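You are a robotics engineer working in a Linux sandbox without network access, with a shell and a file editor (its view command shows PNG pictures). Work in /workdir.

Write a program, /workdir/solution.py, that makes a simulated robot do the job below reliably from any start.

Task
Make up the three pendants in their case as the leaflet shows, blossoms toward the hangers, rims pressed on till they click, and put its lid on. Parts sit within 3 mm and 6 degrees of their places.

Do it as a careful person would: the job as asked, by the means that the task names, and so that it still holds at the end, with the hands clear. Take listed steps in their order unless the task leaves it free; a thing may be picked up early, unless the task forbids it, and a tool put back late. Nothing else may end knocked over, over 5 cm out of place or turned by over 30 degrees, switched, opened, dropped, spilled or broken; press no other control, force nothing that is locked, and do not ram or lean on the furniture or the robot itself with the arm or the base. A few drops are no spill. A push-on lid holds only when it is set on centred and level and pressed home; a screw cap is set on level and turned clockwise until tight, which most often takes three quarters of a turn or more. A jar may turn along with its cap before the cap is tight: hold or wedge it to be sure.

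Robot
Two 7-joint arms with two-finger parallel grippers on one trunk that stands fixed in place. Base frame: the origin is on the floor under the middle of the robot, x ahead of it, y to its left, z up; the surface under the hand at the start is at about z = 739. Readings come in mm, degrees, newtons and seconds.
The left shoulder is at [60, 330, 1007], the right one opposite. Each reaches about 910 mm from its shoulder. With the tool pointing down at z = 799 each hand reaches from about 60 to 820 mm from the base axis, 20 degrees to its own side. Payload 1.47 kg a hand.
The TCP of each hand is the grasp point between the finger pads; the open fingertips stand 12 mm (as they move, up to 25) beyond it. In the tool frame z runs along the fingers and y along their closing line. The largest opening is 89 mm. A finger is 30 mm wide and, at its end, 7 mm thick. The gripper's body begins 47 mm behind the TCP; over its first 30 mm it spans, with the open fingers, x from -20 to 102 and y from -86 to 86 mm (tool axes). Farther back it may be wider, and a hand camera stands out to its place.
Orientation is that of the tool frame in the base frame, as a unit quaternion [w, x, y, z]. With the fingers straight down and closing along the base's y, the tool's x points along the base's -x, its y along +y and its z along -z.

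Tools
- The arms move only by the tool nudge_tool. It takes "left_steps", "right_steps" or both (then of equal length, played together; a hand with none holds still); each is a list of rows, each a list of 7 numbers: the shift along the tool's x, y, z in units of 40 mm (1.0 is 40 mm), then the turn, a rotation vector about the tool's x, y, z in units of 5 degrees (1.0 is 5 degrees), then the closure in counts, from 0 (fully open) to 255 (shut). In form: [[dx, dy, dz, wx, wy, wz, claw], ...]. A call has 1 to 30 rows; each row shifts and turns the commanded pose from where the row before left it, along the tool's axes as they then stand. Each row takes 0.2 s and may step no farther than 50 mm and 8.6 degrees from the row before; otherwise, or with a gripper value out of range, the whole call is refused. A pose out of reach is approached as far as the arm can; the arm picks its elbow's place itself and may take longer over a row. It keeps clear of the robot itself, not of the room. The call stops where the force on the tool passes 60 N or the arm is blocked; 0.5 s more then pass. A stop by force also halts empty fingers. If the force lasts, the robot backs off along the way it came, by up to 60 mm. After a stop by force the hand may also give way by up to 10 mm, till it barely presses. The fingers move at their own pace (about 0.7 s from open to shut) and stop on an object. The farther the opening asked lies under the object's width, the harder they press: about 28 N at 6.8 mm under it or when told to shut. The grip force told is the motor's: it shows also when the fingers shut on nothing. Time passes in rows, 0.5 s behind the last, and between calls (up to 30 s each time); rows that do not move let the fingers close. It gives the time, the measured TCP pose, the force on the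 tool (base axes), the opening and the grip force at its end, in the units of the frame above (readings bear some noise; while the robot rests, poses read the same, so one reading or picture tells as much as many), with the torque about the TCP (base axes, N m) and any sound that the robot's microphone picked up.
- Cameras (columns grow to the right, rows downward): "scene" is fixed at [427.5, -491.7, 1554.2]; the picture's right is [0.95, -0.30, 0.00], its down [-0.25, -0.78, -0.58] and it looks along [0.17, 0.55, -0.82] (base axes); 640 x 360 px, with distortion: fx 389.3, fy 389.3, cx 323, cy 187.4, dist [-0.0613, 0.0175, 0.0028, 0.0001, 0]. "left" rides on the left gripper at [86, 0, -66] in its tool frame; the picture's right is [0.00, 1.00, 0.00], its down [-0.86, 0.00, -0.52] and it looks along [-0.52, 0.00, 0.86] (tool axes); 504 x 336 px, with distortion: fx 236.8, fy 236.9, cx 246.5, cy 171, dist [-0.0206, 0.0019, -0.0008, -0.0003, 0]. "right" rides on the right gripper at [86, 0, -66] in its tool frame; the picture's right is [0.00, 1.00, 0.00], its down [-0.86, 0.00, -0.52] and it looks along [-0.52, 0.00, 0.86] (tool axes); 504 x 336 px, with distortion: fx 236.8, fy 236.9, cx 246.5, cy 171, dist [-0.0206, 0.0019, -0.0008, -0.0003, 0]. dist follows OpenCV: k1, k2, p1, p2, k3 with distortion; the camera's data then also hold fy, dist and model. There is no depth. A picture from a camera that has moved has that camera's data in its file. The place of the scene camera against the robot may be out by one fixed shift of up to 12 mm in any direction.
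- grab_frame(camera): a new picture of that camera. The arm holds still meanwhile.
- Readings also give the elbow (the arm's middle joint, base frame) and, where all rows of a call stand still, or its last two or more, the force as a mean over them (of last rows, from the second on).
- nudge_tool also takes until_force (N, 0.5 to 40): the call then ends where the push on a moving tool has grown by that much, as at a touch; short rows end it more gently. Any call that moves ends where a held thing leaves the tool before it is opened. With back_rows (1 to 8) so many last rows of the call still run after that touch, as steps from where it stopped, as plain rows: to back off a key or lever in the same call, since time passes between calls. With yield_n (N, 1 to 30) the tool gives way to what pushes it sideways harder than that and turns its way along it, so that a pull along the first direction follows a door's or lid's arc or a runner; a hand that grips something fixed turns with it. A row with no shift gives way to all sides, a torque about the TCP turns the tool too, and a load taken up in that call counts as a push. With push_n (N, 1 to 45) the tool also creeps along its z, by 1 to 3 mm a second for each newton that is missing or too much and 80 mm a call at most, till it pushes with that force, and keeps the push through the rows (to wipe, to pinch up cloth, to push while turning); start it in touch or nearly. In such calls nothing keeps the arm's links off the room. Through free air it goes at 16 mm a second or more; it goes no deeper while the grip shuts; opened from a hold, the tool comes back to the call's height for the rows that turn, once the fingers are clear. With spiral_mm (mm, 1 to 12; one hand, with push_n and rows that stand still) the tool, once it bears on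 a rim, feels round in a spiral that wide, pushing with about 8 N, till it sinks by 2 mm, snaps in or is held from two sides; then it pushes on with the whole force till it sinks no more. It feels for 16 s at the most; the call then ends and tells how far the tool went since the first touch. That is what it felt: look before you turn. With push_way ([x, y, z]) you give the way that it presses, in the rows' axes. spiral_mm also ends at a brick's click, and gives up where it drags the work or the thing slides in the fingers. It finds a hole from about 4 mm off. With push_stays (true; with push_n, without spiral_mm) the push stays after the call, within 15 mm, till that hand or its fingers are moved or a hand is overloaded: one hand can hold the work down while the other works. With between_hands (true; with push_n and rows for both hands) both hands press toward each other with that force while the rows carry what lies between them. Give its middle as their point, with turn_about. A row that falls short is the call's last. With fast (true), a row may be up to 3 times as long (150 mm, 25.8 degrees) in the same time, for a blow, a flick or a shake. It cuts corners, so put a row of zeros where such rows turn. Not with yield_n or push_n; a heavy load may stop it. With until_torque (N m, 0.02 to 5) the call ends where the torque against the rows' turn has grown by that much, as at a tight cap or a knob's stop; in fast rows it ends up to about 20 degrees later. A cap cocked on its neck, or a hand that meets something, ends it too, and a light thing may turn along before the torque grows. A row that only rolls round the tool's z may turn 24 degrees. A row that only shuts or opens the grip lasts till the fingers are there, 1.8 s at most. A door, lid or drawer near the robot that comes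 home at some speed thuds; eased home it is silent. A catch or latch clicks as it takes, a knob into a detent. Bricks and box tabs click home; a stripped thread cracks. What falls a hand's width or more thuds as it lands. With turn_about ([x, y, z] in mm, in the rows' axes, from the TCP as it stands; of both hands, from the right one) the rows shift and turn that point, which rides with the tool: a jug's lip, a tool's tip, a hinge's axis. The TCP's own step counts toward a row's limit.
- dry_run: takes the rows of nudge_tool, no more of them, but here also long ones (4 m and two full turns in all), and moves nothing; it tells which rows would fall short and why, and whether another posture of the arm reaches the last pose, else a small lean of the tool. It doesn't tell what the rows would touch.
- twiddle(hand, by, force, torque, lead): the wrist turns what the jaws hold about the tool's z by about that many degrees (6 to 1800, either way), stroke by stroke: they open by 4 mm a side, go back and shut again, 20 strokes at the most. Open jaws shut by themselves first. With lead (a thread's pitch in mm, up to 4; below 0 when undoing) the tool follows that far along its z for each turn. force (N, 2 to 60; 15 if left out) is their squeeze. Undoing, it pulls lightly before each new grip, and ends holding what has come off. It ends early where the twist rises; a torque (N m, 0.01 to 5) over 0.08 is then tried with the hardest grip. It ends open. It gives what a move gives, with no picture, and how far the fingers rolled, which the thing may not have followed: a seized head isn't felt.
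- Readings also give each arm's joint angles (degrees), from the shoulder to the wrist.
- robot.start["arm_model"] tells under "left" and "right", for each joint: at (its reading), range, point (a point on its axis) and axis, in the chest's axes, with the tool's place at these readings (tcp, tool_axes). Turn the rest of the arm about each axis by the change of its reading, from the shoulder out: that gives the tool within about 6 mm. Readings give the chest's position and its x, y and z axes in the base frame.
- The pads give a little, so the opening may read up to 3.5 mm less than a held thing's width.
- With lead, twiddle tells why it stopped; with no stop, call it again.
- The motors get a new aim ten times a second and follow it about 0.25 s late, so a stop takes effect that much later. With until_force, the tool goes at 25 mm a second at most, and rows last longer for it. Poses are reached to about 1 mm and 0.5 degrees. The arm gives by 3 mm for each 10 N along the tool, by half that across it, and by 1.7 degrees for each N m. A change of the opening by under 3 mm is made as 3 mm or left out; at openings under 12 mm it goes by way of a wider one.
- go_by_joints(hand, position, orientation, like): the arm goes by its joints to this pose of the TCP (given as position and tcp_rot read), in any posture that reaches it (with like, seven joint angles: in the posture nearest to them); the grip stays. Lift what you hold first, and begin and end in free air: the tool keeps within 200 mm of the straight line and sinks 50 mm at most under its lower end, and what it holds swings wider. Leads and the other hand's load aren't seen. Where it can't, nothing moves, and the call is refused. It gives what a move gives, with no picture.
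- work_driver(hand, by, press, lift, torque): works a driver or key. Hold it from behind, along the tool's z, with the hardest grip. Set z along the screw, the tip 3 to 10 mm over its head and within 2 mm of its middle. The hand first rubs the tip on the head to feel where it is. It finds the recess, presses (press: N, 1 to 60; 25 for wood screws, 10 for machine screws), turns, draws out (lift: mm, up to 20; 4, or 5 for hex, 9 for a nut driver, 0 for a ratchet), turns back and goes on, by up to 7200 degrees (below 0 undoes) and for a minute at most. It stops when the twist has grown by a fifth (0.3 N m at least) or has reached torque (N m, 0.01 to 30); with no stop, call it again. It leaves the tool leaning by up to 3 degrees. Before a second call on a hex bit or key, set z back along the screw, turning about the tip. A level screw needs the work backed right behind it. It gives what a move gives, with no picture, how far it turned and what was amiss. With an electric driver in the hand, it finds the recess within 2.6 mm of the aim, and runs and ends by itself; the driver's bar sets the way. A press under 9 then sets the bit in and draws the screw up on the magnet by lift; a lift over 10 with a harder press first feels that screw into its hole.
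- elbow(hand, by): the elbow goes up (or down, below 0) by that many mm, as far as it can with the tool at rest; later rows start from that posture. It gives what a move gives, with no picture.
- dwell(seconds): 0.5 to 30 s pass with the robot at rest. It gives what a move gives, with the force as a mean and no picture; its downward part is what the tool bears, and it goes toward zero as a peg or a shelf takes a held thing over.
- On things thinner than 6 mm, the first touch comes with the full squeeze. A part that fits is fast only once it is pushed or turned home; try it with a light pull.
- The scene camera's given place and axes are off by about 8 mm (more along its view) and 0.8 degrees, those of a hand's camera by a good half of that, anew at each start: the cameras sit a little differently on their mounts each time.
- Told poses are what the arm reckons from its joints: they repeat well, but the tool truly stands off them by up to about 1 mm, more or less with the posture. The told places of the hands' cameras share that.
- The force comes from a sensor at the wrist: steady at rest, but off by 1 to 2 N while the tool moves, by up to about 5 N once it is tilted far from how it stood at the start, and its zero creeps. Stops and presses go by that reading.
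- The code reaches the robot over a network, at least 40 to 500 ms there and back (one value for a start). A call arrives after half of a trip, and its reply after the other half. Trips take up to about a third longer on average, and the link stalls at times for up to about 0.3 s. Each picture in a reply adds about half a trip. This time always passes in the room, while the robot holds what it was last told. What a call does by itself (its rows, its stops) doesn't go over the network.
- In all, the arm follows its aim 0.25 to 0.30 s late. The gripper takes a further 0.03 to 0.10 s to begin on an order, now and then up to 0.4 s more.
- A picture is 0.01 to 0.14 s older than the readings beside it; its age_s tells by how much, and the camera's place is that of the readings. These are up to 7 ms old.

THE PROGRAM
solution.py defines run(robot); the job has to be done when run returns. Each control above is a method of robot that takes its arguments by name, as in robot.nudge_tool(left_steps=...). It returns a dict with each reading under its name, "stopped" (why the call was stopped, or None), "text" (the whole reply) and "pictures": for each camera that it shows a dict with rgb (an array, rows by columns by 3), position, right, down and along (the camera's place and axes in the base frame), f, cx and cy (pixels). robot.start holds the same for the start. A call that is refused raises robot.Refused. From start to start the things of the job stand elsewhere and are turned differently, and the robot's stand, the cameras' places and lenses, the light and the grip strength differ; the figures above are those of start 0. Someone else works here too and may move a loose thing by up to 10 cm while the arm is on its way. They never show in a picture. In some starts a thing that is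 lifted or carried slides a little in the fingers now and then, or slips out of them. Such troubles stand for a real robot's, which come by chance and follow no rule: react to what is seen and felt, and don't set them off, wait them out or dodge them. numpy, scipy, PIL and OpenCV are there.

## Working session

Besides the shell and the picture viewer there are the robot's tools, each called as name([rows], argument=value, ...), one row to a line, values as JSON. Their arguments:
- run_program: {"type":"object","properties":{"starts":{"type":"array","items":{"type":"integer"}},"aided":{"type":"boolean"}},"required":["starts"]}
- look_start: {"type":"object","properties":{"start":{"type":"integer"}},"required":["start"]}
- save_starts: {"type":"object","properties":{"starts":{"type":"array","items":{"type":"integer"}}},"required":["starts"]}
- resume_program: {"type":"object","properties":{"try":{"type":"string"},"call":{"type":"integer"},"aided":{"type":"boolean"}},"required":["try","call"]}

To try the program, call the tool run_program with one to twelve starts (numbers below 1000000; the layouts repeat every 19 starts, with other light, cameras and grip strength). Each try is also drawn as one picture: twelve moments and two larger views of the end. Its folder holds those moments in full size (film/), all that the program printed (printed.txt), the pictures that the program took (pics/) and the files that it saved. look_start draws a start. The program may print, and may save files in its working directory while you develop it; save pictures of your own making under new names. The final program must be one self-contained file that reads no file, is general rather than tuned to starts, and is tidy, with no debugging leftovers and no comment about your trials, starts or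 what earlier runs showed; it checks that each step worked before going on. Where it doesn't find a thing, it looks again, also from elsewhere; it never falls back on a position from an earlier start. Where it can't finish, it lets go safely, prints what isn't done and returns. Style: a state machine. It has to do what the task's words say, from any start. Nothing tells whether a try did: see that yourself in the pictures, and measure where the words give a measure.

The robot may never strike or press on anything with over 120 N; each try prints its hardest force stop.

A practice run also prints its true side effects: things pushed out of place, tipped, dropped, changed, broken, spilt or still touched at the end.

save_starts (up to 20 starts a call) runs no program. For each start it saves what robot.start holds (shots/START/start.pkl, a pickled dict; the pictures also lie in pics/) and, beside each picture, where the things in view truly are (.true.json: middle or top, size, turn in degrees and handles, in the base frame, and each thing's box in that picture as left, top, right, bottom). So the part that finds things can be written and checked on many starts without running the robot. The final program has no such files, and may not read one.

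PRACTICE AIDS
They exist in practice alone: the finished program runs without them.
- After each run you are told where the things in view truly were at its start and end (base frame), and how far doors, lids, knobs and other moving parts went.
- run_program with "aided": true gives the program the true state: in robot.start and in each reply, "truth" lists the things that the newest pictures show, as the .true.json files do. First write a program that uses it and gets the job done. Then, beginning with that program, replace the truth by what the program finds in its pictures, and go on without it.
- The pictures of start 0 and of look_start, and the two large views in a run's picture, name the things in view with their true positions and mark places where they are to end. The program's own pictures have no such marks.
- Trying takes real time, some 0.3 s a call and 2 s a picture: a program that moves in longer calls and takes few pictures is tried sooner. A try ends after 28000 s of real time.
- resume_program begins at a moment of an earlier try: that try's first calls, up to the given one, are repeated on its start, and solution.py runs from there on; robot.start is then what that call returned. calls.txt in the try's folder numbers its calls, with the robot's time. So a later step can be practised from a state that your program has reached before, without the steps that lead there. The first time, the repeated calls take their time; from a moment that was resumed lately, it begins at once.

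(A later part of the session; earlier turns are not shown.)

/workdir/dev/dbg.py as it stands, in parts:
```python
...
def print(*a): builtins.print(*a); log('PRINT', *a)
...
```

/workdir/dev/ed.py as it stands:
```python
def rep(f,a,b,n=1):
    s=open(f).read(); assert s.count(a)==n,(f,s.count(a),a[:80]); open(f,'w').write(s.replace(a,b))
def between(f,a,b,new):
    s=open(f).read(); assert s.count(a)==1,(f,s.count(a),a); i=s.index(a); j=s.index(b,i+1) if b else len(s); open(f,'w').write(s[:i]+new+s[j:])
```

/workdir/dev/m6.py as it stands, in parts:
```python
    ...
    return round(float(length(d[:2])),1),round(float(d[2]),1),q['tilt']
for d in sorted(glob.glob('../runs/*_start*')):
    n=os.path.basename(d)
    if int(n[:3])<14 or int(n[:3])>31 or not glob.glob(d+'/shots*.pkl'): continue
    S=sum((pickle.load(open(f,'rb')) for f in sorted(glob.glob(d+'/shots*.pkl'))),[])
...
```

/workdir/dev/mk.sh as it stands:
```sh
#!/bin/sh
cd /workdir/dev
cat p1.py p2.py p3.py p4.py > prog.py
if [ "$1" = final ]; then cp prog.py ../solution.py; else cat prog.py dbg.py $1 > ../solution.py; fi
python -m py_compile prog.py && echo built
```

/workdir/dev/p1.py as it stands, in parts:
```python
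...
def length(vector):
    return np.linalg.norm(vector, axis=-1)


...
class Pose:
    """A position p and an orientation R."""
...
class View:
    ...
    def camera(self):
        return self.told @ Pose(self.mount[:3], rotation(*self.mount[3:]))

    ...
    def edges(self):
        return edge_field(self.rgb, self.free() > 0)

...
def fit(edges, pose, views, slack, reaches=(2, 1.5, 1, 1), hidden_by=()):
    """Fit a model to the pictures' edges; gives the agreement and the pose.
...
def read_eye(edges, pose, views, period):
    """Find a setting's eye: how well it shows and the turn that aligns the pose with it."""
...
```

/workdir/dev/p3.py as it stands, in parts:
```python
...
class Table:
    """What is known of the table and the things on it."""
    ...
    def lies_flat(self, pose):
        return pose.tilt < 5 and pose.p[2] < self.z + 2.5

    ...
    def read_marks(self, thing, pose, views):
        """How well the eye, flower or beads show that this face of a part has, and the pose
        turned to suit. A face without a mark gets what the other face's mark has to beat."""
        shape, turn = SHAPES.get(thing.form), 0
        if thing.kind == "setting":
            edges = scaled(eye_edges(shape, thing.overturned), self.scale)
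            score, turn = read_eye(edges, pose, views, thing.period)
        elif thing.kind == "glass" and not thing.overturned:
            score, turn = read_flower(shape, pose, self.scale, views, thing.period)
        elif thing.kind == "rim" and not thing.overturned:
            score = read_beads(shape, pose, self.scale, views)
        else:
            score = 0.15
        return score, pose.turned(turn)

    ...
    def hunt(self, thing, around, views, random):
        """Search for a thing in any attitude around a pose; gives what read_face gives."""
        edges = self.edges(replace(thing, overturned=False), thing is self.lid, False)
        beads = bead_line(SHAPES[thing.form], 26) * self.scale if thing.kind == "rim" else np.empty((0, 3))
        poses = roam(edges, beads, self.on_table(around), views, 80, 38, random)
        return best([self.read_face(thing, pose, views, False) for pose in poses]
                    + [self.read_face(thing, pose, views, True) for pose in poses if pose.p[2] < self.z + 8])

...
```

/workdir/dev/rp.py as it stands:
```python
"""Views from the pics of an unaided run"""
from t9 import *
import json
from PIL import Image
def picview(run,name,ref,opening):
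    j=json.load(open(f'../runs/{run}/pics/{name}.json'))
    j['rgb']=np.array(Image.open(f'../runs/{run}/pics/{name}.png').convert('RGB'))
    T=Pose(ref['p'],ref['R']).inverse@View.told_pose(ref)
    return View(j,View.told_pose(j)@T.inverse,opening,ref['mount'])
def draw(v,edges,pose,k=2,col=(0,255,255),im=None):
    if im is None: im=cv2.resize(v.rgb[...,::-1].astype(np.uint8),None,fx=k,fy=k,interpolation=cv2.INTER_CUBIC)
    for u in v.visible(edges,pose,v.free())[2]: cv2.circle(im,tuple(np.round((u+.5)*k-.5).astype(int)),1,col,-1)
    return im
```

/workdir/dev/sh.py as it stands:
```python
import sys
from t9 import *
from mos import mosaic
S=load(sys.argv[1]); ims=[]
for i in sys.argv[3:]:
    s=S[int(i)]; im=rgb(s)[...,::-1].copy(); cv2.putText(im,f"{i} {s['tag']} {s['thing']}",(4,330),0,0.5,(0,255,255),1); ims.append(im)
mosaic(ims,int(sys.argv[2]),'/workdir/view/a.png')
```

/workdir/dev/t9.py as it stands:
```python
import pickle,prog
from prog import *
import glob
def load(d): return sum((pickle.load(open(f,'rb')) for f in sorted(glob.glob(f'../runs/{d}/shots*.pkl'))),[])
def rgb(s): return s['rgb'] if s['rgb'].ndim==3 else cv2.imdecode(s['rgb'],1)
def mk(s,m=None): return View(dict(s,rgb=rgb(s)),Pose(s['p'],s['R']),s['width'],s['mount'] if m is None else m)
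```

```bash
cd /workdir/dev; cat > ov7.py <<'E'
from rp import *
import glob,os,sys
kind=sys.argv[1]; K=[]
for d in sorted(glob.glob('../runs/*_start*')):
    n=os.path.basename(d)
    if int(n[:3])<14 or not glob.glob(d+'/shots*.pkl'): continue
    S=load(n); H=[i for i,s in enumerate(S) if s['tag']=='hunt']; c=0
    for k in range(0,len(H)-3,4):
        s=S[H[k+3]]
        if H[k+3]-H[k]!=3 or kind not in s['thing'] or not s['truth'] or 'poses' not in s: continue
        c+=1
        if c>5: break
        T=Table(s['z']); T.scale=s['scale']; T.case=Pose(*s['case'])
        for t,p,dn in zip(T.things,s['poses'],s['done']): t.pose=p and Pose(*p); t.done=dn
        t=[t for t in T.things if str(t)==s['thing']][0]; V=[mk(S[i]) for i in H[k:k+4]]
        sc,p,ov=T.hunt(t,Pose(*s['last']),V,np.random.default_rng(0))
        q=[x for x in s['truth'] if x['name'].startswith(t.form) and kind in x['name']]
        if not q or length((p.p-q[0]['centre'])[:2])>10: continue
        o=[]; K.append(([S[i] for i in H[k:k+4]],p.p,p.R,T.z,T.scale,t.form,q[0]['tilt']>90,(n,H[k])))
        for f in (False,True):
            f=replace(t,overturned=f); s1,P=fit(T.edges(f,False,False),p,V,(3,.3,0,10*bool(t.period)) if T.lies_flat(p) else (3,3,10,10*bool(t.period))); o+=[s1,T.read_marks(f,P,V)[0]]
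        print(n,H[k],t,'tilt',q[0]['tilt'],'d',round(np.mean([length(v.camera.p-p.p) for v in V])),'up %.2f mark %.2f | down %.2f mark %.2f'%tuple(o),'OVER'*ov,flush=True)
pickle.dump(K,open(kind+'s.pkl','wb'))
E
(timeout 570 python3 ov7.py setting > o_s.txt & timeout 570 python3 ov7.py glass > o_g.txt; wait); wc -l o_s.txt o_g.txt; awk '{d=$12-$17; if (d<0.2) print}' o_s.txt;  awk '{d=$12-$17; if (d<0.4) print}' o_g.txt
```

```text
   73 o_s.txt
   63 o_g.txt
  136 total
014_start11 35 oval setting tilt 0 d 165 up 0.55 mark 0.63 | down 0.58 mark 0.58 
014_start11 40 round setting tilt 0 d 188 up 0.55 mark 0.54 | down 0.53 mark 0.40 
014_start11 52 round setting tilt 0 d 187 up 0.53 mark 0.52 | down 0.53 mark 0.38 
014_start11 59 square setting tilt 32 d 174 up 0.48 mark 0.47 | down 0.48 mark 0.29 
014_start12 40 oval setting tilt 0 d 181 up 0.54 mark 0.35 | down 0.49 mark 0.27 
014_start12 58 round setting tilt 0 d 187 up 0.52 mark 0.51 | down 0.56 mark 0.34 
014_start12 65 square setting tilt 2 d 153 up 0.53 mark 0.49 | down 0.54 mark 0.37 
014_start16 35 oval setting tilt 5 d 159 up 0.50 mark 0.44 | down 0.47 mark 0.26 
014_start16 40 oval setting tilt 0 d 188 up 0.54 mark 0.48 | down 0.50 mark 0.32 
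014_start16 52 round setting tilt 5 d 160 up 0.53 mark 0.45 | down 0.51 mark 0.32 
014_start16 57 round setting tilt 0 d 182 up 0.53 mark 0.52 | down 0.55 mark 0.37 
014_start16 69 square setting tilt 0 d 160 up 0.52 mark 0.47 | down 0.52 mark 0.32 
014_start17 40 oval setting tilt 0 d 182 up 0.53 mark 0.48 | down 0.50 mark 0.37 
014_start17 52 round setting tilt 30 d 178 up 0.53 mark 0.45 | down 0.54 mark 0.26 
014_start17 57 round setting tilt 0 d 184 up 0.52 mark 0.55 | down 0.54 mark 0.41 
014_start17 69 square setting tilt 32 d 180 up 0.49 mark 0.38 | down 0.48 mark 0.19 
015_start11 35 oval setting tilt 34 d 172 up 0.50 mark 0.38 | down 0.47 mark 0.25 
015_start11 40 oval setting tilt 0 d 189 up 0.51 mark 0.42 | down 0.51 mark 0.47 
015_start11 51 round setting tilt 0 d 192 up 0.57 mark 0.55 | down 0.57 mark 0.41 
015_start11 58 round setting tilt 18 d 177 up 0.59 mark 0.32 | down 0.61 mark 0.32 OVER
015_start11 63 round setting tilt 0 d 185 up 0.51 mark 0.46 | down 0.50 mark 0.35 
015_start16 40 oval setting tilt 180 d 188 up 0.45 mark 0.23 | down 0.58 mark 0.46 OVER
015_start16 45 oval setting tilt 0 d 182 up 0.52 mark 0.51 | down 0.47 mark 0.33 
015_start16 57 round setting tilt 5 d 160 up 0.53 mark 0.53 | down 0.52 mark 0.35 
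015_start16 62 round setting tilt 0 d 182 up 0.52 mark 0.51 | down 0.49 mark 0.35 
015_start2 59 oval setting tilt 6 d 149 up 0.52 mark 0.42 | down 0.46 mark 0.24 
015_start2 71 round setting tilt 27 d 160 up 0.50 mark 0.41 | down 0.50 mark 0.26 
015_start2 76 round setting tilt 0 d 167 up 0.48 mark 0.48 | down 0.45 mark 0.33 
015_start2 89 square setting tilt 20 d 173 up 0.46 mark 0.39 | down 0.46 mark 0.21 
015_start6 40 oval setting tilt 0 d 186 up 0.53 mark 0.53 | down 0.48 mark 0.37 
015_start6 52 round setting tilt 30 d 175 up 0.53 mark 0.45 | down 0.54 mark 0.29 
015_start6 57 round setting tilt 0 d 185 up 0.52 mark 0.55 | down 0.47 mark 0.40 
016_start7 33 round setting tilt 0 d 206 up 0.58 mark 0.22 | down 0.55 mark 0.12 
016_start7 39 round setting tilt 180 d 180 up 0.43 mark 0.33 | down 0.62 mark 0.60 OVER
016_start9 63 square setting tilt 0 d 178 up 0.48 mark 0.58 | down 0.46 mark 0.38 
017_start7 34 square setting tilt 168 d 180 up 0.40 mark 0.28 | down 0.53 mark 0.61 OVER
017_start9 34 square setting tilt 180 d 180 up 0.46 mark 0.32 | down 0.56 mark 0.59 OVER
017_start9 40 oval setting tilt 168 d 188 up 0.45 mark 0.29 | down 0.57 mark 0.50 OVER
018_start43 33 oval setting tilt 0 d 181 up 0.54 mark 0.54 | down 0.44 mark 0.42 
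018_start52 44 square setting tilt 14 d 158 up 0.54 mark 0.47 | down 0.57 mark 0.31 
018_start52 49 square setting tilt 0 d 182 up 0.55 mark 0.51 | down 0.53 mark 0.42 
018_start56 43 square setting tilt 0 d 164 up 0.54 mark 0.45 | down 0.52 mark 0.43 
018_start56 48 square setting tilt 15 d 162 up 0.52 mark 0.37 | down 0.54 mark 0.35 
018_start56 53 square setting tilt 0 d 168 up 0.59 mark 0.52 | down 0.54 mark 0.40 
023_start59 34 oval setting tilt 0 d 176 up 0.53 mark 0.52 | down 0.50 mark 0.33 
023_start64 34 oval setting tilt 0 d 189 up 0.55 mark 0.46 | down 0.46 mark 0.33 
023_start64 50 square setting tilt 0 d 191 up 0.57 mark 0.52 | down 0.53 mark 0.36 
027_start81 47 oval setting tilt 0 d 240 up 0.59 mark 0.53 | down 0.60 mark 0.35 
027_start84 40 round setting tilt 0 d 196 up 0.54 mark 0.51 | down 0.51 mark 0.37 
027_start86 33 oval setting tilt 0 d 195 up 0.58 mark 0.42 | down 0.55 mark 0.33 
027_start86 44 oval setting tilt 6 d 171 up 0.52 mark 0.40 | down 0.58 mark 0.28 
027_start86 49 oval setting tilt 17 d 189 up 0.51 mark 0.22 | down 0.55 mark 0.26 OVER
027_start86 54 oval setting tilt 0 d 202 up 0.44 mark 0.03 | down 0.45 mark 0.01 
029_start203 40 round setting tilt 0 d 157 up 0.51 mark 0.59 | down 0.56 mark 0.40 
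029_start203 46 square setting tilt 0 d 180 up 0.51 mark 0.50 | down 0.51 mark 0.34 
030_start211 35 oval setting tilt 1 d 152 up 0.53 mark 0.22 | down 0.51 mark 0.13 
030_start211 46 oval setting tilt 22 d 170 up 0.53 mark 0.45 | down 0.50 mark 0.38 
030_start211 51 oval setting tilt 0 d 176 up 0.53 mark 0.52 | down 0.49 mark 0.33 
031_start212 53 round setting tilt 0 d 189 up 0.55 mark 0.39 | down 0.52 mark 0.28 
031_start215 39 round setting tilt 28 d 181 up 0.52 mark 0.48 | down 0.49 mark 0.33 
031_start215 44 round setting tilt 0 d 191 up 0.52 mark 0.46 | down 0.50 mark 0.39 
015_start11 106 oval glass tilt 180 d 160 up 0.62 mark 0.00 | down 0.62 mark 0.15 OVER
015_start11 111 oval glass tilt 180 d 188 up 0.58 mark 0.00 | down 0.66 mark 0.15 OVER
015_start16 108 square glass tilt 180 d 213 up 0.61 mark 0.00 | down 0.66 mark 0.15 OVER
015_start16 113 square glass tilt 180 d 183 up 0.53 mark 0.00 | down 0.62 mark 0.15 OVER
015_start2 119 square glass tilt 180 d 200 up 0.53 mark 0.00 | down 0.62 mark 0.15 OVER
015_start2 124 square glass tilt 180 d 169 up 0.47 mark 0.00 | down 0.55 mark 0.15 OVER
015_start6 105 oval glass tilt 180 d 193 up 0.57 mark 0.00 | down 0.64 mark 0.15 OVER
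015_start6 110 oval glass tilt 180 d 186 up 0.60 mark 0.00 | down 0.66 mark 0.15 OVER
016_start7 45 oval glass tilt 180 d 182 up 0.62 mark 0.00 | down 0.69 mark 0.15 OVER
016_start7 58 round glass tilt 180 d 180 up 0.59 mark 0.00 | down 0.63 mark 0.15 OVER
016_start9 40 square glass tilt 180 d 225 up 0.64 mark 0.00 | down 0.70 mark 0.15 OVER
016_start9 57 round glass tilt 180 d 178 up 0.60 mark 0.00 | down 0.73 mark 0.15 OVER
018_start48 67 square glass tilt 180 d 187 up 0.67 mark 0.00 | down 0.69 mark 0.15 OVER
018_start48 72 square glass tilt 180 d 181 up 0.60 mark 0.00 | down 0.61 mark 0.15 OVER
```

```bash
cd /workdir/dev; python3 - <<'E'
from ed import *
rep('p3.py','''            score, turn = read_eye(edges, pose, views, thing.period)
''','''            score, turn = read_eye(edges, pose, views, thing.period)
            score *= 0.7 if thing.overturned else 1  # that model fits an upright eye fairly well, too
''')
E
./mk.sh; grep -n -A8 "shot 57$" ../runs/027_start86/log.txt | cut -c1-160; python3 sh.py 027_start86 2 54 55 56 57
```

```text
built
329:    shot 57
330-    fit refind_case 0.72 [554.37, -8.53, 742.62] yaw -18.3 tilt 0.0 moved [0.8, -0.42, -0.09] -0.2
331-    fit refind_case 0.72 [554.37, -8.53, 742.62] yaw -18.3 tilt 0.0 moved [-0.2, -0.42, -0.09] -0.2
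332-    fit refind_case 0.72 [554.37, -8.53, 742.62] yaw -18.3 tilt 0.0 moved [0.8, -0.42, -0.09] -0.2
333-    SCORE hunt 0.0  ([-7.1, -120.5], 14.2, 64.0, 'tilt', 8.4, 0)
334-PRINT hunt: the oval setting is not where it was lost
335-== recover oval setting
336-    168 327.9 nu r 2  [512.7, 37.9, 834.3] F [-0.1, 0.0, -0.3]  w 74.1 q [52, 34, -11, 92, -5, 60, 119]  
337-    169 329.3 nu r 4  [512.3, 38.1, 858.9] F [-0.2, 0.1, -0.5]  w 74.1 q [52, 32, -11, 91, -5, 63, 118]  
```

View /workdir/view/a.png

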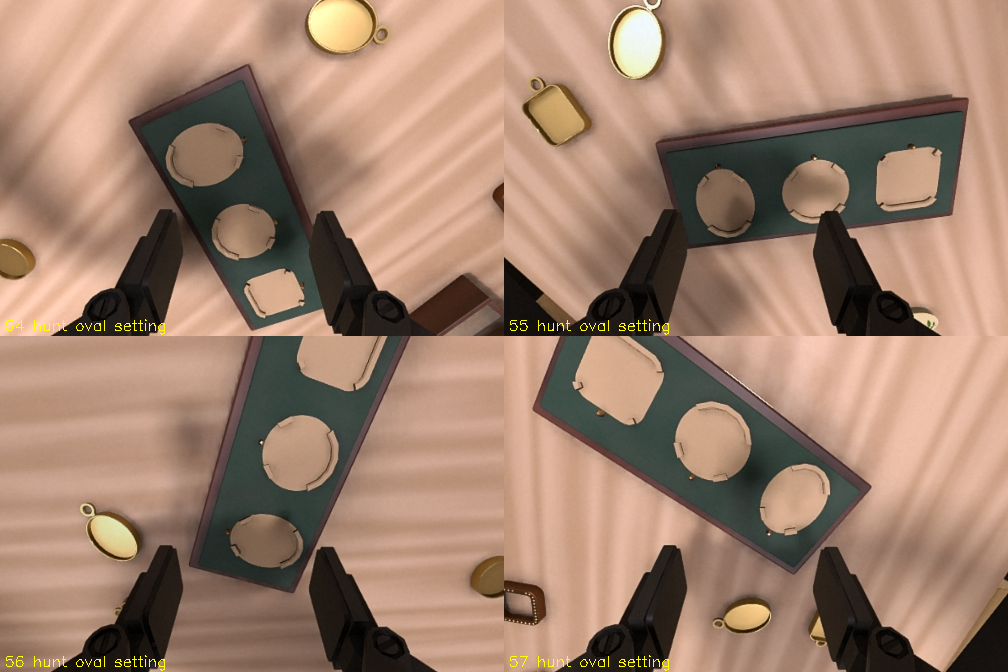

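run_program(starts=[306,307,308,309,310,311], aided=true)

```text
start 306: the program ran to its end; ended at 578 s after 307 calls; force stops 0; side effects: none; picture: runs/033_start306/film.png
truly, at the start (base frame, mm): pendant case middle [477.0, -191.0, 761.0], turned -87.0 degrees; oval brass setting middle [641.0, -37.0, 752.0], turned 63.0 degrees; oval picture glass middle [550.0, -496.0, 754.0], turned 165.0 degrees; round brass setting middle [383.0, -360.0, 752.0], turned -120.0 degrees; round picture glass middle [500.0, 67.0, 754.0], turned -160.0 degrees; square brass setting middle [759.0, -85.0, 752.0], turned 93.0 degrees; square picture glass middle [740.0, -23.0, 754.0], turned -8.0 degrees; glazed case lid middle [718.0, -239.0, 772.0], turned 85.0 degrees; oval bronze rim middle [607.0, -441.0, 753.0], turned 87.0 degrees; round bronze rim middle [596.0, -344.0, 753.0], turned 16.0 degrees; square bronze rim middle [521.0, -9.0, 753.0], turned -129.0 degrees; red tape gun middle [656.0, 314.0, 777.0], turned 0.0 degrees
truly, at the end (base frame, mm): pendant case middle [476.0, -191.0, 761.0], turned -88.0 degrees; oval picture glass middle [469.0, -125.0, 779.0], turned -89.0 degrees; round brass setting middle [477.0, -191.0, 773.0], turned -88.0 degrees; round picture glass middle [470.0, -191.0, 779.0], turned -88.0 degrees; square brass setting middle [480.0, -258.0, 773.0], turned -87.0 degrees; square picture glass middle [474.0, -258.0, 779.0], turned -87.0 degrees; glazed case lid middle [477.0, -191.0, 787.0], turned 92.0 degrees; oval bronze rim middle [469.0, -125.0, 778.0], turned 91.0 degrees; round bronze rim middle [470.0, -191.0, 778.0], turned 18.0 degrees; square bronze rim middle [474.0, -258.0, 778.0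], turned -177.0 degrees; purple painted pane middle [518.0, -595.0, 797.0], turned -95.0 degrees; blue painted pane middle [557.0, -599.0, 797.0], turned -95.0 degrees; brown carton back bottom flap middle [552.0, 536.0, 759.0], turned to 0.0 degrees (shut 90.0, open 0.0); red painted pane middle [597.0, -602.0, 797.0], turned -95.0 degrees; pane rack middle [577.0, -600.0, 761.0], turned -95.0 degrees; yellow painted pane middle [637.0, -605.0, 797.0], turned -95.0 degrees
truly, parts that move: brown carton back bottom flap turns from 90 (shut) to 0 (open) degrees: 0 at the start, 0 to 0 on the way, 0 at the end; brown carton right bottom flap turns from 90 (shut) to 0 (open) degrees: -0 at the start, -0 to -0 on the way, -0 at the end; brown carton right wall turns from 90 (shut) to 0 (open) degrees: 2 at the start, 2 to 2 on the way, 2 at the end; brown carton back wall turns from 90 (shut) to 0 (open) degrees: 178 at the start, 178 to 178 on the way, 178 at the end; brown carton right top flap turns from 90 (shut) to 0 (open) degrees: -0 at the start, -0 to -0 on the way, -0 at the end; brown carton back top flap turns from 90 (shut) to 0 (open) degrees: 0 at the start, 0 to 0 on the way, 0 at the end; brown carton left bottom flap turns from 90 (shut) to 0 (open) degrees: 0 at the start, 0 to 0 on the way, 0 at the end
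The pendants are made up and the lid is on.

start 307: the program ran to its end; ended at 695 s after 346 calls; force stops 0; side effects: none; picture: runs/033_start307/film.png
truly, at the start (base frame, mm): pendant case middle [569.0, -35.0, 759.0], turned -87.0 degrees; oval brass setting middle [426.0, -101.0, 751.0], turned -54.0 degrees; oval picture glass middle [453.0, 14.0, 753.0], turned 25.0 degrees; round brass setting middle [311.0, -235.0, 751.0], turned 172.0 degrees; round picture glass middle [604.0, 199.0, 753.0], turned 55.0 degrees; square brass setting middle [424.0, 96.0, 751.0], turned -26.0 degrees; square picture glass middle [694.0, 159.0, 753.0], turned -120.0 degrees; glazed case lid middle [692.0, -13.0, 770.0], turned -85.0 degrees; oval bronze rim middle [703.0, -319.0, 752.0], turned 90.0 degrees; round bronze rim middle [643.0, -253.0, 752.0], turned 39.0 degrees; square bronze rim middle [674.0, 243.0, 752.0], turned -130.0 degrees; red tape gun middle [594.0, 424.0, 776.0], turned 6.0 degrees; purple painted pane middle [551.0, -494.0, 797.0], turned -89.0 degrees; blue painted pane middle [592.0, -493.0, 797.0], turned -89.0 degrees
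truly, at the end (base frame, mm): pendant case middle [569.0, -35.0, 759.0], turned -87.0 degrees; oval brass setting middle [567.0, 30.0, 772.0], turned -87.0 degrees; oval picture glass middle [561.0, 29.0, 777.0], turned -87.0 degrees; round brass setting middle [570.0, -36.0, 772.0], turned -87.0 degrees; round picture glass middle [563.0, -36.0, 777.0], turned -86.0 degrees; square brass setting middle [572.0, -100.0, 772.0], turned -89.0 degrees; square picture glass middle [567.0, -100.0, 777.0], turned -90.0 degrees; glazed case lid middle [569.0, -36.0, 785.0], turned -87.0 degrees; oval bronze rim middle [561.0, 29.0, 777.0], turned 94.0 degrees; round bronze rim middle [564.0, -36.0, 777.0], turned 77.0 degrees; square bronze rim middle [566.0, -100.0, 777.0], turned 0.0 degrees; brown carton right bottom flap middle [471.0, 604.0, 751.0], turned to -0.0 degrees (shut 90.0, open 0.0); brown carton back bottom flap middle [467.0, 634.0, 758.0], turned to 0.0 degrees (shut 90.0, open 0.0); brown carton right wall middle [556.0, 606.0, 751.0], turned to 2.0 degrees (shut 90.0, open 0.0); red tape gun middle [594.0, 424.0, 776.0], turned 6.0 degrees; brown carton back wall middle [555.0, 636.0, 758.0], turned to 178.0 degrees (shut 90.0, open 0.0)
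truly, parts that move: brown carton right bottom flap turns from 90 (shut) to 0 (open) degrees: -0 at the start, -0 to -0 on the way, -0 at the end; brown carton back bottom flap turns from 90 (shut) to 0 (open) degrees: 0 at the start, 0 to 0 on the way, 0 at the end; brown carton right wall turns from 90 (shut) to 0 (open) degrees: 2 at the start, 2 to 2 on the way, 2 at the end; brown carton right top flap turns from 90 (shut) to 0 (open) degrees: -0 at the start, -0 to -0 on the way, -0 at the end; brown carton back top flap turns from 90 (shut) to 0 (open) degrees: 0 at the start, 0 to 0 on the way, 0 at the end; brown carton back wall turns from 90 (shut) to 0 (open) degrees: 178 at the start, 178 to 178 on the way, 178 at the end
insert: something slipped out of the right hand
The pendants are made up and the lid is on.

start 308: the program ran to its end; ended at 611 s after 329 calls; force stops 0; side effects: none; picture: runs/033_start308/film.png
truly, at the start (base frame, mm): pendant case middle [595.0, -38.0, 751.0], turned -93.0 degrees; oval brass setting middle [610.0, 281.0, 743.0], turned -100.0 degrees; oval picture glass middle [473.0, -207.0, 744.0], turned 83.0 degrees; round brass setting middle [391.0, -303.0, 743.0], turned 93.0 degrees; round picture glass middle [665.0, 162.0, 744.0], turned -19.0 degrees; square brass setting middle [497.0, 77.0, 743.0], turned 74.0 degrees; square picture glass middle [558.0, 168.0, 744.0], turned -31.0 degrees; glazed case lid middle [733.0, -104.0, 762.0], turned -79.0 degrees; oval bronze rim middle [479.0, -283.0, 743.0], turned -173.0 degrees; round bronze rim middle [661.0, -318.0, 743.0], turned -35.0 degrees; square bronze rim middle [790.0, 237.0, 743.0], turned 23.0 degrees; brown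 carton back bottom flap middle [562.0, 665.0, 750.0], turned to 0.0 degrees (shut 90.0, open 0.0); brown carton front bottom flap middle [575.0, 814.0, 741.0], turned to 0.0 degrees (shut 90.0, open 0.0); brown carton left bottom flap middle [581.0, 844.0, 747.0], turned to 0.0 degrees (shut 90.0, open 0.0); brown carton back wall middle [651.0, 657.0, 750.0], turned to 178.0 degrees (shut 90.0, open 0.0); brown carton left wall middle [666.0, 837.0, 747.0], turned to 2.0 degrees (shut 90.0, open 0.0)
truly, at the end (base frame, mm): pendant case middle [595.0, -39.0, 751.0], turned -93.0 degrees; oval brass setting middle [599.0, 27.0, 763.0], turned -93.0 degrees; oval picture glass middle [594.0, 28.0, 769.0], turned -92.0 degrees; round brass setting middle [595.0, -39.0, 763.0], turned -93.0 degrees; round picture glass middle [589.0, -39.0, 769.0], turned -93.0 degrees; square brass setting middle [592.0, -104.0, 763.0], turned -93.0 degrees; square picture glass middle [586.0, -104.0, 769.0], turned -92.0 degrees; glazed case lid middle [595.0, -39.0, 777.0], turned -93.0 degrees; oval bronze rim middle [593.0, 28.0, 769.0], turned 87.0 degrees; round bronze rim middle [589.0, -39.0, 769.0], turned -9.0 degrees; square bronze rim middle [586.0, -104.0, 769.0], turned -3.0 degrees; purple painted pane middle [524.0, -466.0, 789.0], turned -95.0 degrees; blue painted pane middle [565.0, -470.0, 789.0], turned -95.0 degrees; red painted pane middle [606.0, -473.0, 789.0], turned -95.0 degrees; pane rack middle [585.0, -471.0, 752.0], turned -95.0 degrees; yellow painted pane middle [647.0, -477.0, 789.0], turned -95.0 degrees
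truly, parts that move: brown carton back bottom flap turns from 90 (shut) to 0 (open) degrees: 0 at the start, 0 to 0 on the way, 0 at the end; brown carton front bottom flap turns from 90 (shut) to 0 (open) degrees: 0 at the start, 0 to 0 on the way, 0 at the end; brown carton left bottom flap turns from 90 (shut) to 0 (open) degrees: 0 at the start, 0 to 0 on the way, 0 at the end; brown carton back wall turns from 90 (shut) to 0 (open) degrees: 178 at the start, 178 to 178 on the way, 178 at the end; brown carton left wall turns from 90 (shut) to 0 (open) degrees: 2 at the start, 2 to 2 on the way, 2 at the end; brown carton right bottom flap turns from 90 (shut) to 0 (open) degrees: -0 at the start, -0 to -0 on the way, -0 at the end; brown carton right top flap turns from 90 (shut) to 0 (open) degrees: -0 at the start, -0 to -0 on the way, -0 at the end
pick: the fingers did not close on the oval rim
The pendants are made up and the lid is on.

start 309: the program ran to its end; ended at 628 s after 354 calls; force stops 0; side effects: none; picture: runs/033_start309/film.png
truly, at the start (base frame, mm): pendant case middle [625.0, 47.0, 748.0], turned -91.0 degrees; oval brass setting middle [837.0, 302.0, 739.0], turned 36.0 degrees; oval picture glass middle [511.0, 35.0, 741.0], turned -82.0 degrees; round brass setting middle [401.0, -80.0, 739.0], turned -62.0 degrees; round picture glass middle [519.0, 118.0, 741.0], turned 10.0 degrees; square brass setting middle [670.0, 390.0, 739.0], turned -26.0 degrees; square picture glass middle [486.0, 232.0, 741.0], turned -130.0 degrees; glazed case lid middle [770.0, -5.0, 759.0], turned -95.0 degrees; oval bronze rim middle [704.0, -234.0, 740.0], turned -139.0 degrees; round bronze rim middle [492.0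, -98.0, 740.0], turned 77.0 degrees; square bronze rim middle [732.0, 205.0, 740.0], turned 53.0 degrees; purple painted pane middle [545.0, -342.0, 786.0], turned -97.0 degrees; blue painted pane middle [587.0, -347.0, 786.0], turned -97.0 degrees; red painted pane middle [628.0, -352.0, 786.0], turned -97.0 degrees
truly, at the end (base frame, mm): pendant case middle [625.0, 47.0, 748.0], turned -91.0 degrees; oval brass setting middle [628.0, 115.0, 760.0], turned -91.0 degrees; oval picture glass middle [621.0, 115.0, 766.0], turned -91.0 degrees; round brass setting middle [625.0, 47.0, 760.0], turned -91.0 degrees; round picture glass middle [619.0, 47.0, 766.0], turned -91.0 degrees; square brass setting middle [624.0, -21.0, 760.0], turned -91.0 degrees; square picture glass middle [618.0, -21.0, 766.0], turned -90.0 degrees; glazed case lid middle [626.0, 46.0, 774.0], turned -91.0 degrees; oval bronze rim middle [621.0, 115.0, 766.0], turned -92.0 degrees; round bronze rim middle [619.0, 47.0, 766.0], turned 76.0 degrees; square bronze rim middle [618.0, -21.0, 766.0], turned 90.0 degrees; purple painted pane middle [545.0, -342.0, 786.0], turned -97.0 degrees; blue painted pane middle [587.0, -347.0, 786.0], turned -97.0 degrees; red painted pane middle [628.0, -352.0, 786.0], turned -97.0 degrees; pane rack middle [607.0, -350.0, 748.0], turned -97.0 degrees; yellow painted pane middle [670.0, -357.0, 786.0], turned -97.0 degrees
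truly, parts that move: brown carton right wall turns from 90 (shut) to 0 (open) degrees: 2 at the start, 2 to 2 on the way, 2 at the end; brown carton right bottom flap turns from 90 (shut) to 0 (open) degrees: -0 at the start, -0 to -0 on the way, -0 at the end
look: the round rim is not where it was
The pendants are made up and the lid is on.

start 310: the program ran to its end; ended at 503 s after 283 calls; force stops 0; side effects: none; picture: runs/033_start310/film.png
truly, at the start (base frame, mm): pendant case middle [568.0, 23.0, 746.0], turned -89.0 degrees; oval brass setting middle [467.0, 265.0, 738.0], turned 180.0 degrees; oval picture glass middle [557.0, -140.0, 740.0], turned -11.0 degrees; round brass setting middle [473.0, -178.0, 738.0], turned 111.0 degrees; round picture glass middle [549.0, 273.0, 740.0], turned 133.0 degrees; square brass setting middle [748.0, 198.0, 738.0], turned -145.0 degrees; square picture glass middle [669.0, 171.0, 740.0], turned 177.0 degrees; glazed case lid middle [696.0, -14.0, 757.0], turned -86.0 degrees; oval bronze rim middle [688.0, -189.0, 739.0], turned -92.0 degrees; round bronze rim middle [574.0, -232.0, 739.0], turned -148.0 degrees; square bronze rim middle [572.0, 190.0, 739.0], turned -1.0 degrees; purple painted pane middle [558.0, -389.0, 783.0], turned -87.0 degrees
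truly, at the end (base frame, mm): pendant case middle [568.0, 23.0, 746.0], turned -89.0 degrees; oval brass setting middle [567.0, 88.0, 759.0], turned -89.0 degrees; oval picture glass middle [562.0, 88.0, 764.0], turned -89.0 degrees; round brass setting middle [568.0, 23.0, 759.0], turned -89.0 degrees; round picture glass middle [562.0, 22.0, 764.0], turned -89.0 degrees; square brass setting middle [570.0, -43.0, 759.0], turned -89.0 degrees; square picture glass middle [563.0, -43.0, 764.0], turned -89.0 degrees; glazed case lid middle [568.0, 23.0, 772.0], turned -89.0 degrees; oval bronze rim middle [561.0, 88.0, 764.0], turned -90.0 degrees; round bronze rim middle [562.0, 22.0, 764.0], turned -117.0 degrees; square bronze rim middle [564.0, -43.0, 764.0], turned 1.0 degrees; blue painted pane middle [598.0, -387.0, 783.0], turned -87.0 degrees; red tape gun middle [579.0, 530.0, 763.0], turned 8.0 degrees; red painted pane middle [639.0, -385.0, 783.0], turned -87.0 degrees; pane rack middle [619.0, -386.0, 747.0], turned -87.0 degrees; lantern base middle [631.0, -550.0, 796.0], turned -87.0 degrees
The pendants are made up and the lid is on.

start 311: the program ran to its end; ended at 579 s after 315 calls; force stops 0; side effects: none; picture: runs/033_start311/film.png
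truly, at the start (base frame, mm): pendant case middle [577.0, 13.0, 749.0], turned -90.0 degrees; oval brass setting middle [410.0, 63.0, 741.0], turned 9.0 degrees; oval picture glass middle [592.0, -129.0, 742.0], turned -89.0 degrees; round brass setting middle [491.0, -324.0, 741.0], turned 125.0 degrees; round picture glass middle [468.0, -22.0, 742.0], turned -107.0 degrees; square brass setting middle [703.0, 190.0, 741.0], turned -169.0 degrees; square picture glass middle [607.0, 162.0, 742.0], turned 176.0 degrees; glazed case lid middle [720.0, 4.0, 760.0], turned -76.0 degrees; oval bronze rim middle [624.0, -249.0, 741.0], turned 46.0 degrees; round bronze rim middle [797.0, -215.0, 741.0], turned -50.0 degrees; square bronze rim middle [614.0, 251.0, 741.0], turned 73.0 degrees; red tape gun middle [613.0, 495.0, 766.0], turned 10.0 degrees; pendant leaflet middle [916.0, 94.0, 869.0], turned -90.0 degrees; purple painted pane middle [626.0, -424.0, 784.0], turned -85.0 degrees; blue painted pane middle [665.0, -421.0, 784.0], turned -85.0 degrees; red painted pane middle [704.0, -417.0, 784.0], turned -85.0 degrees
truly, at the end (base frame, mm): pendant case middle [577.0, 12.0, 749.0], turned -90.0 degrees; oval brass setting middle [577.0, 77.0, 761.0], turned -90.0 degrees; oval picture glass middle [571.0, 78.0, 767.0], turned -89.0 degrees; round brass setting middle [577.0, 12.0, 761.0], turned -91.0 degrees; round picture glass middle [571.0, 13.0, 767.0], turned -90.0 degrees; square brass setting middle [578.0, -54.0, 761.0], turned -89.0 degrees; square picture glass middle [572.0, -55.0, 767.0], turned -89.0 degrees; glazed case lid middle [577.0, 12.0, 775.0], turned -90.0 degrees; oval bronze rim middle [571.0, 77.0, 766.0], turned 90.0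 degrees; round bronze rim middle [571.0, 12.0, 766.0], turned -20.0 degrees; square bronze rim middle [572.0, -54.0, 766.0], turned 91.0 degrees; brown carton right bottom flap middle [480.0, 668.0, 741.0], turned to -0.0 degrees (shut 90.0, open 0.0); brown carton back bottom flap middle [473.0, 697.0, 747.0], turned to 0.0 degrees (shut 90.0, open 0.0); purple painted pane middle [626.0, -424.0, 784.0], turned -85.0 degrees; red tape gun middle [613.0, 495.0, 766.0], turned 10.0 degrees; blue painted pane middle [665.0, -421.0, 784.0], turned -85.0 degrees
truly, parts that move: brown carton right wall turns from 90 (shut) to 0 (open) degrees: 2 at the start, 2 to 2 on the way, 2 at the end; brown carton back wall turns from 90 (shut) to 0 (open) degrees: 178 at the start, 178 to 178 on the way, 178 at the end; brown carton right bottom flap turns from 90 (shut) to 0 (open) degrees: -0 at the start, -0 to -0 on the way, -0 at the end; brown carton back bottom flap turns from 90 (shut) to 0 (open) degrees: 0 at the start, 0 to 0 on the way, 0 at the end; brown carton right top flap turns from 90 (shut) to 0 (open) degrees: -0 at the start, -0 to -0 on the way, -0 at the end
The pendants are made up and the lid is on.
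```

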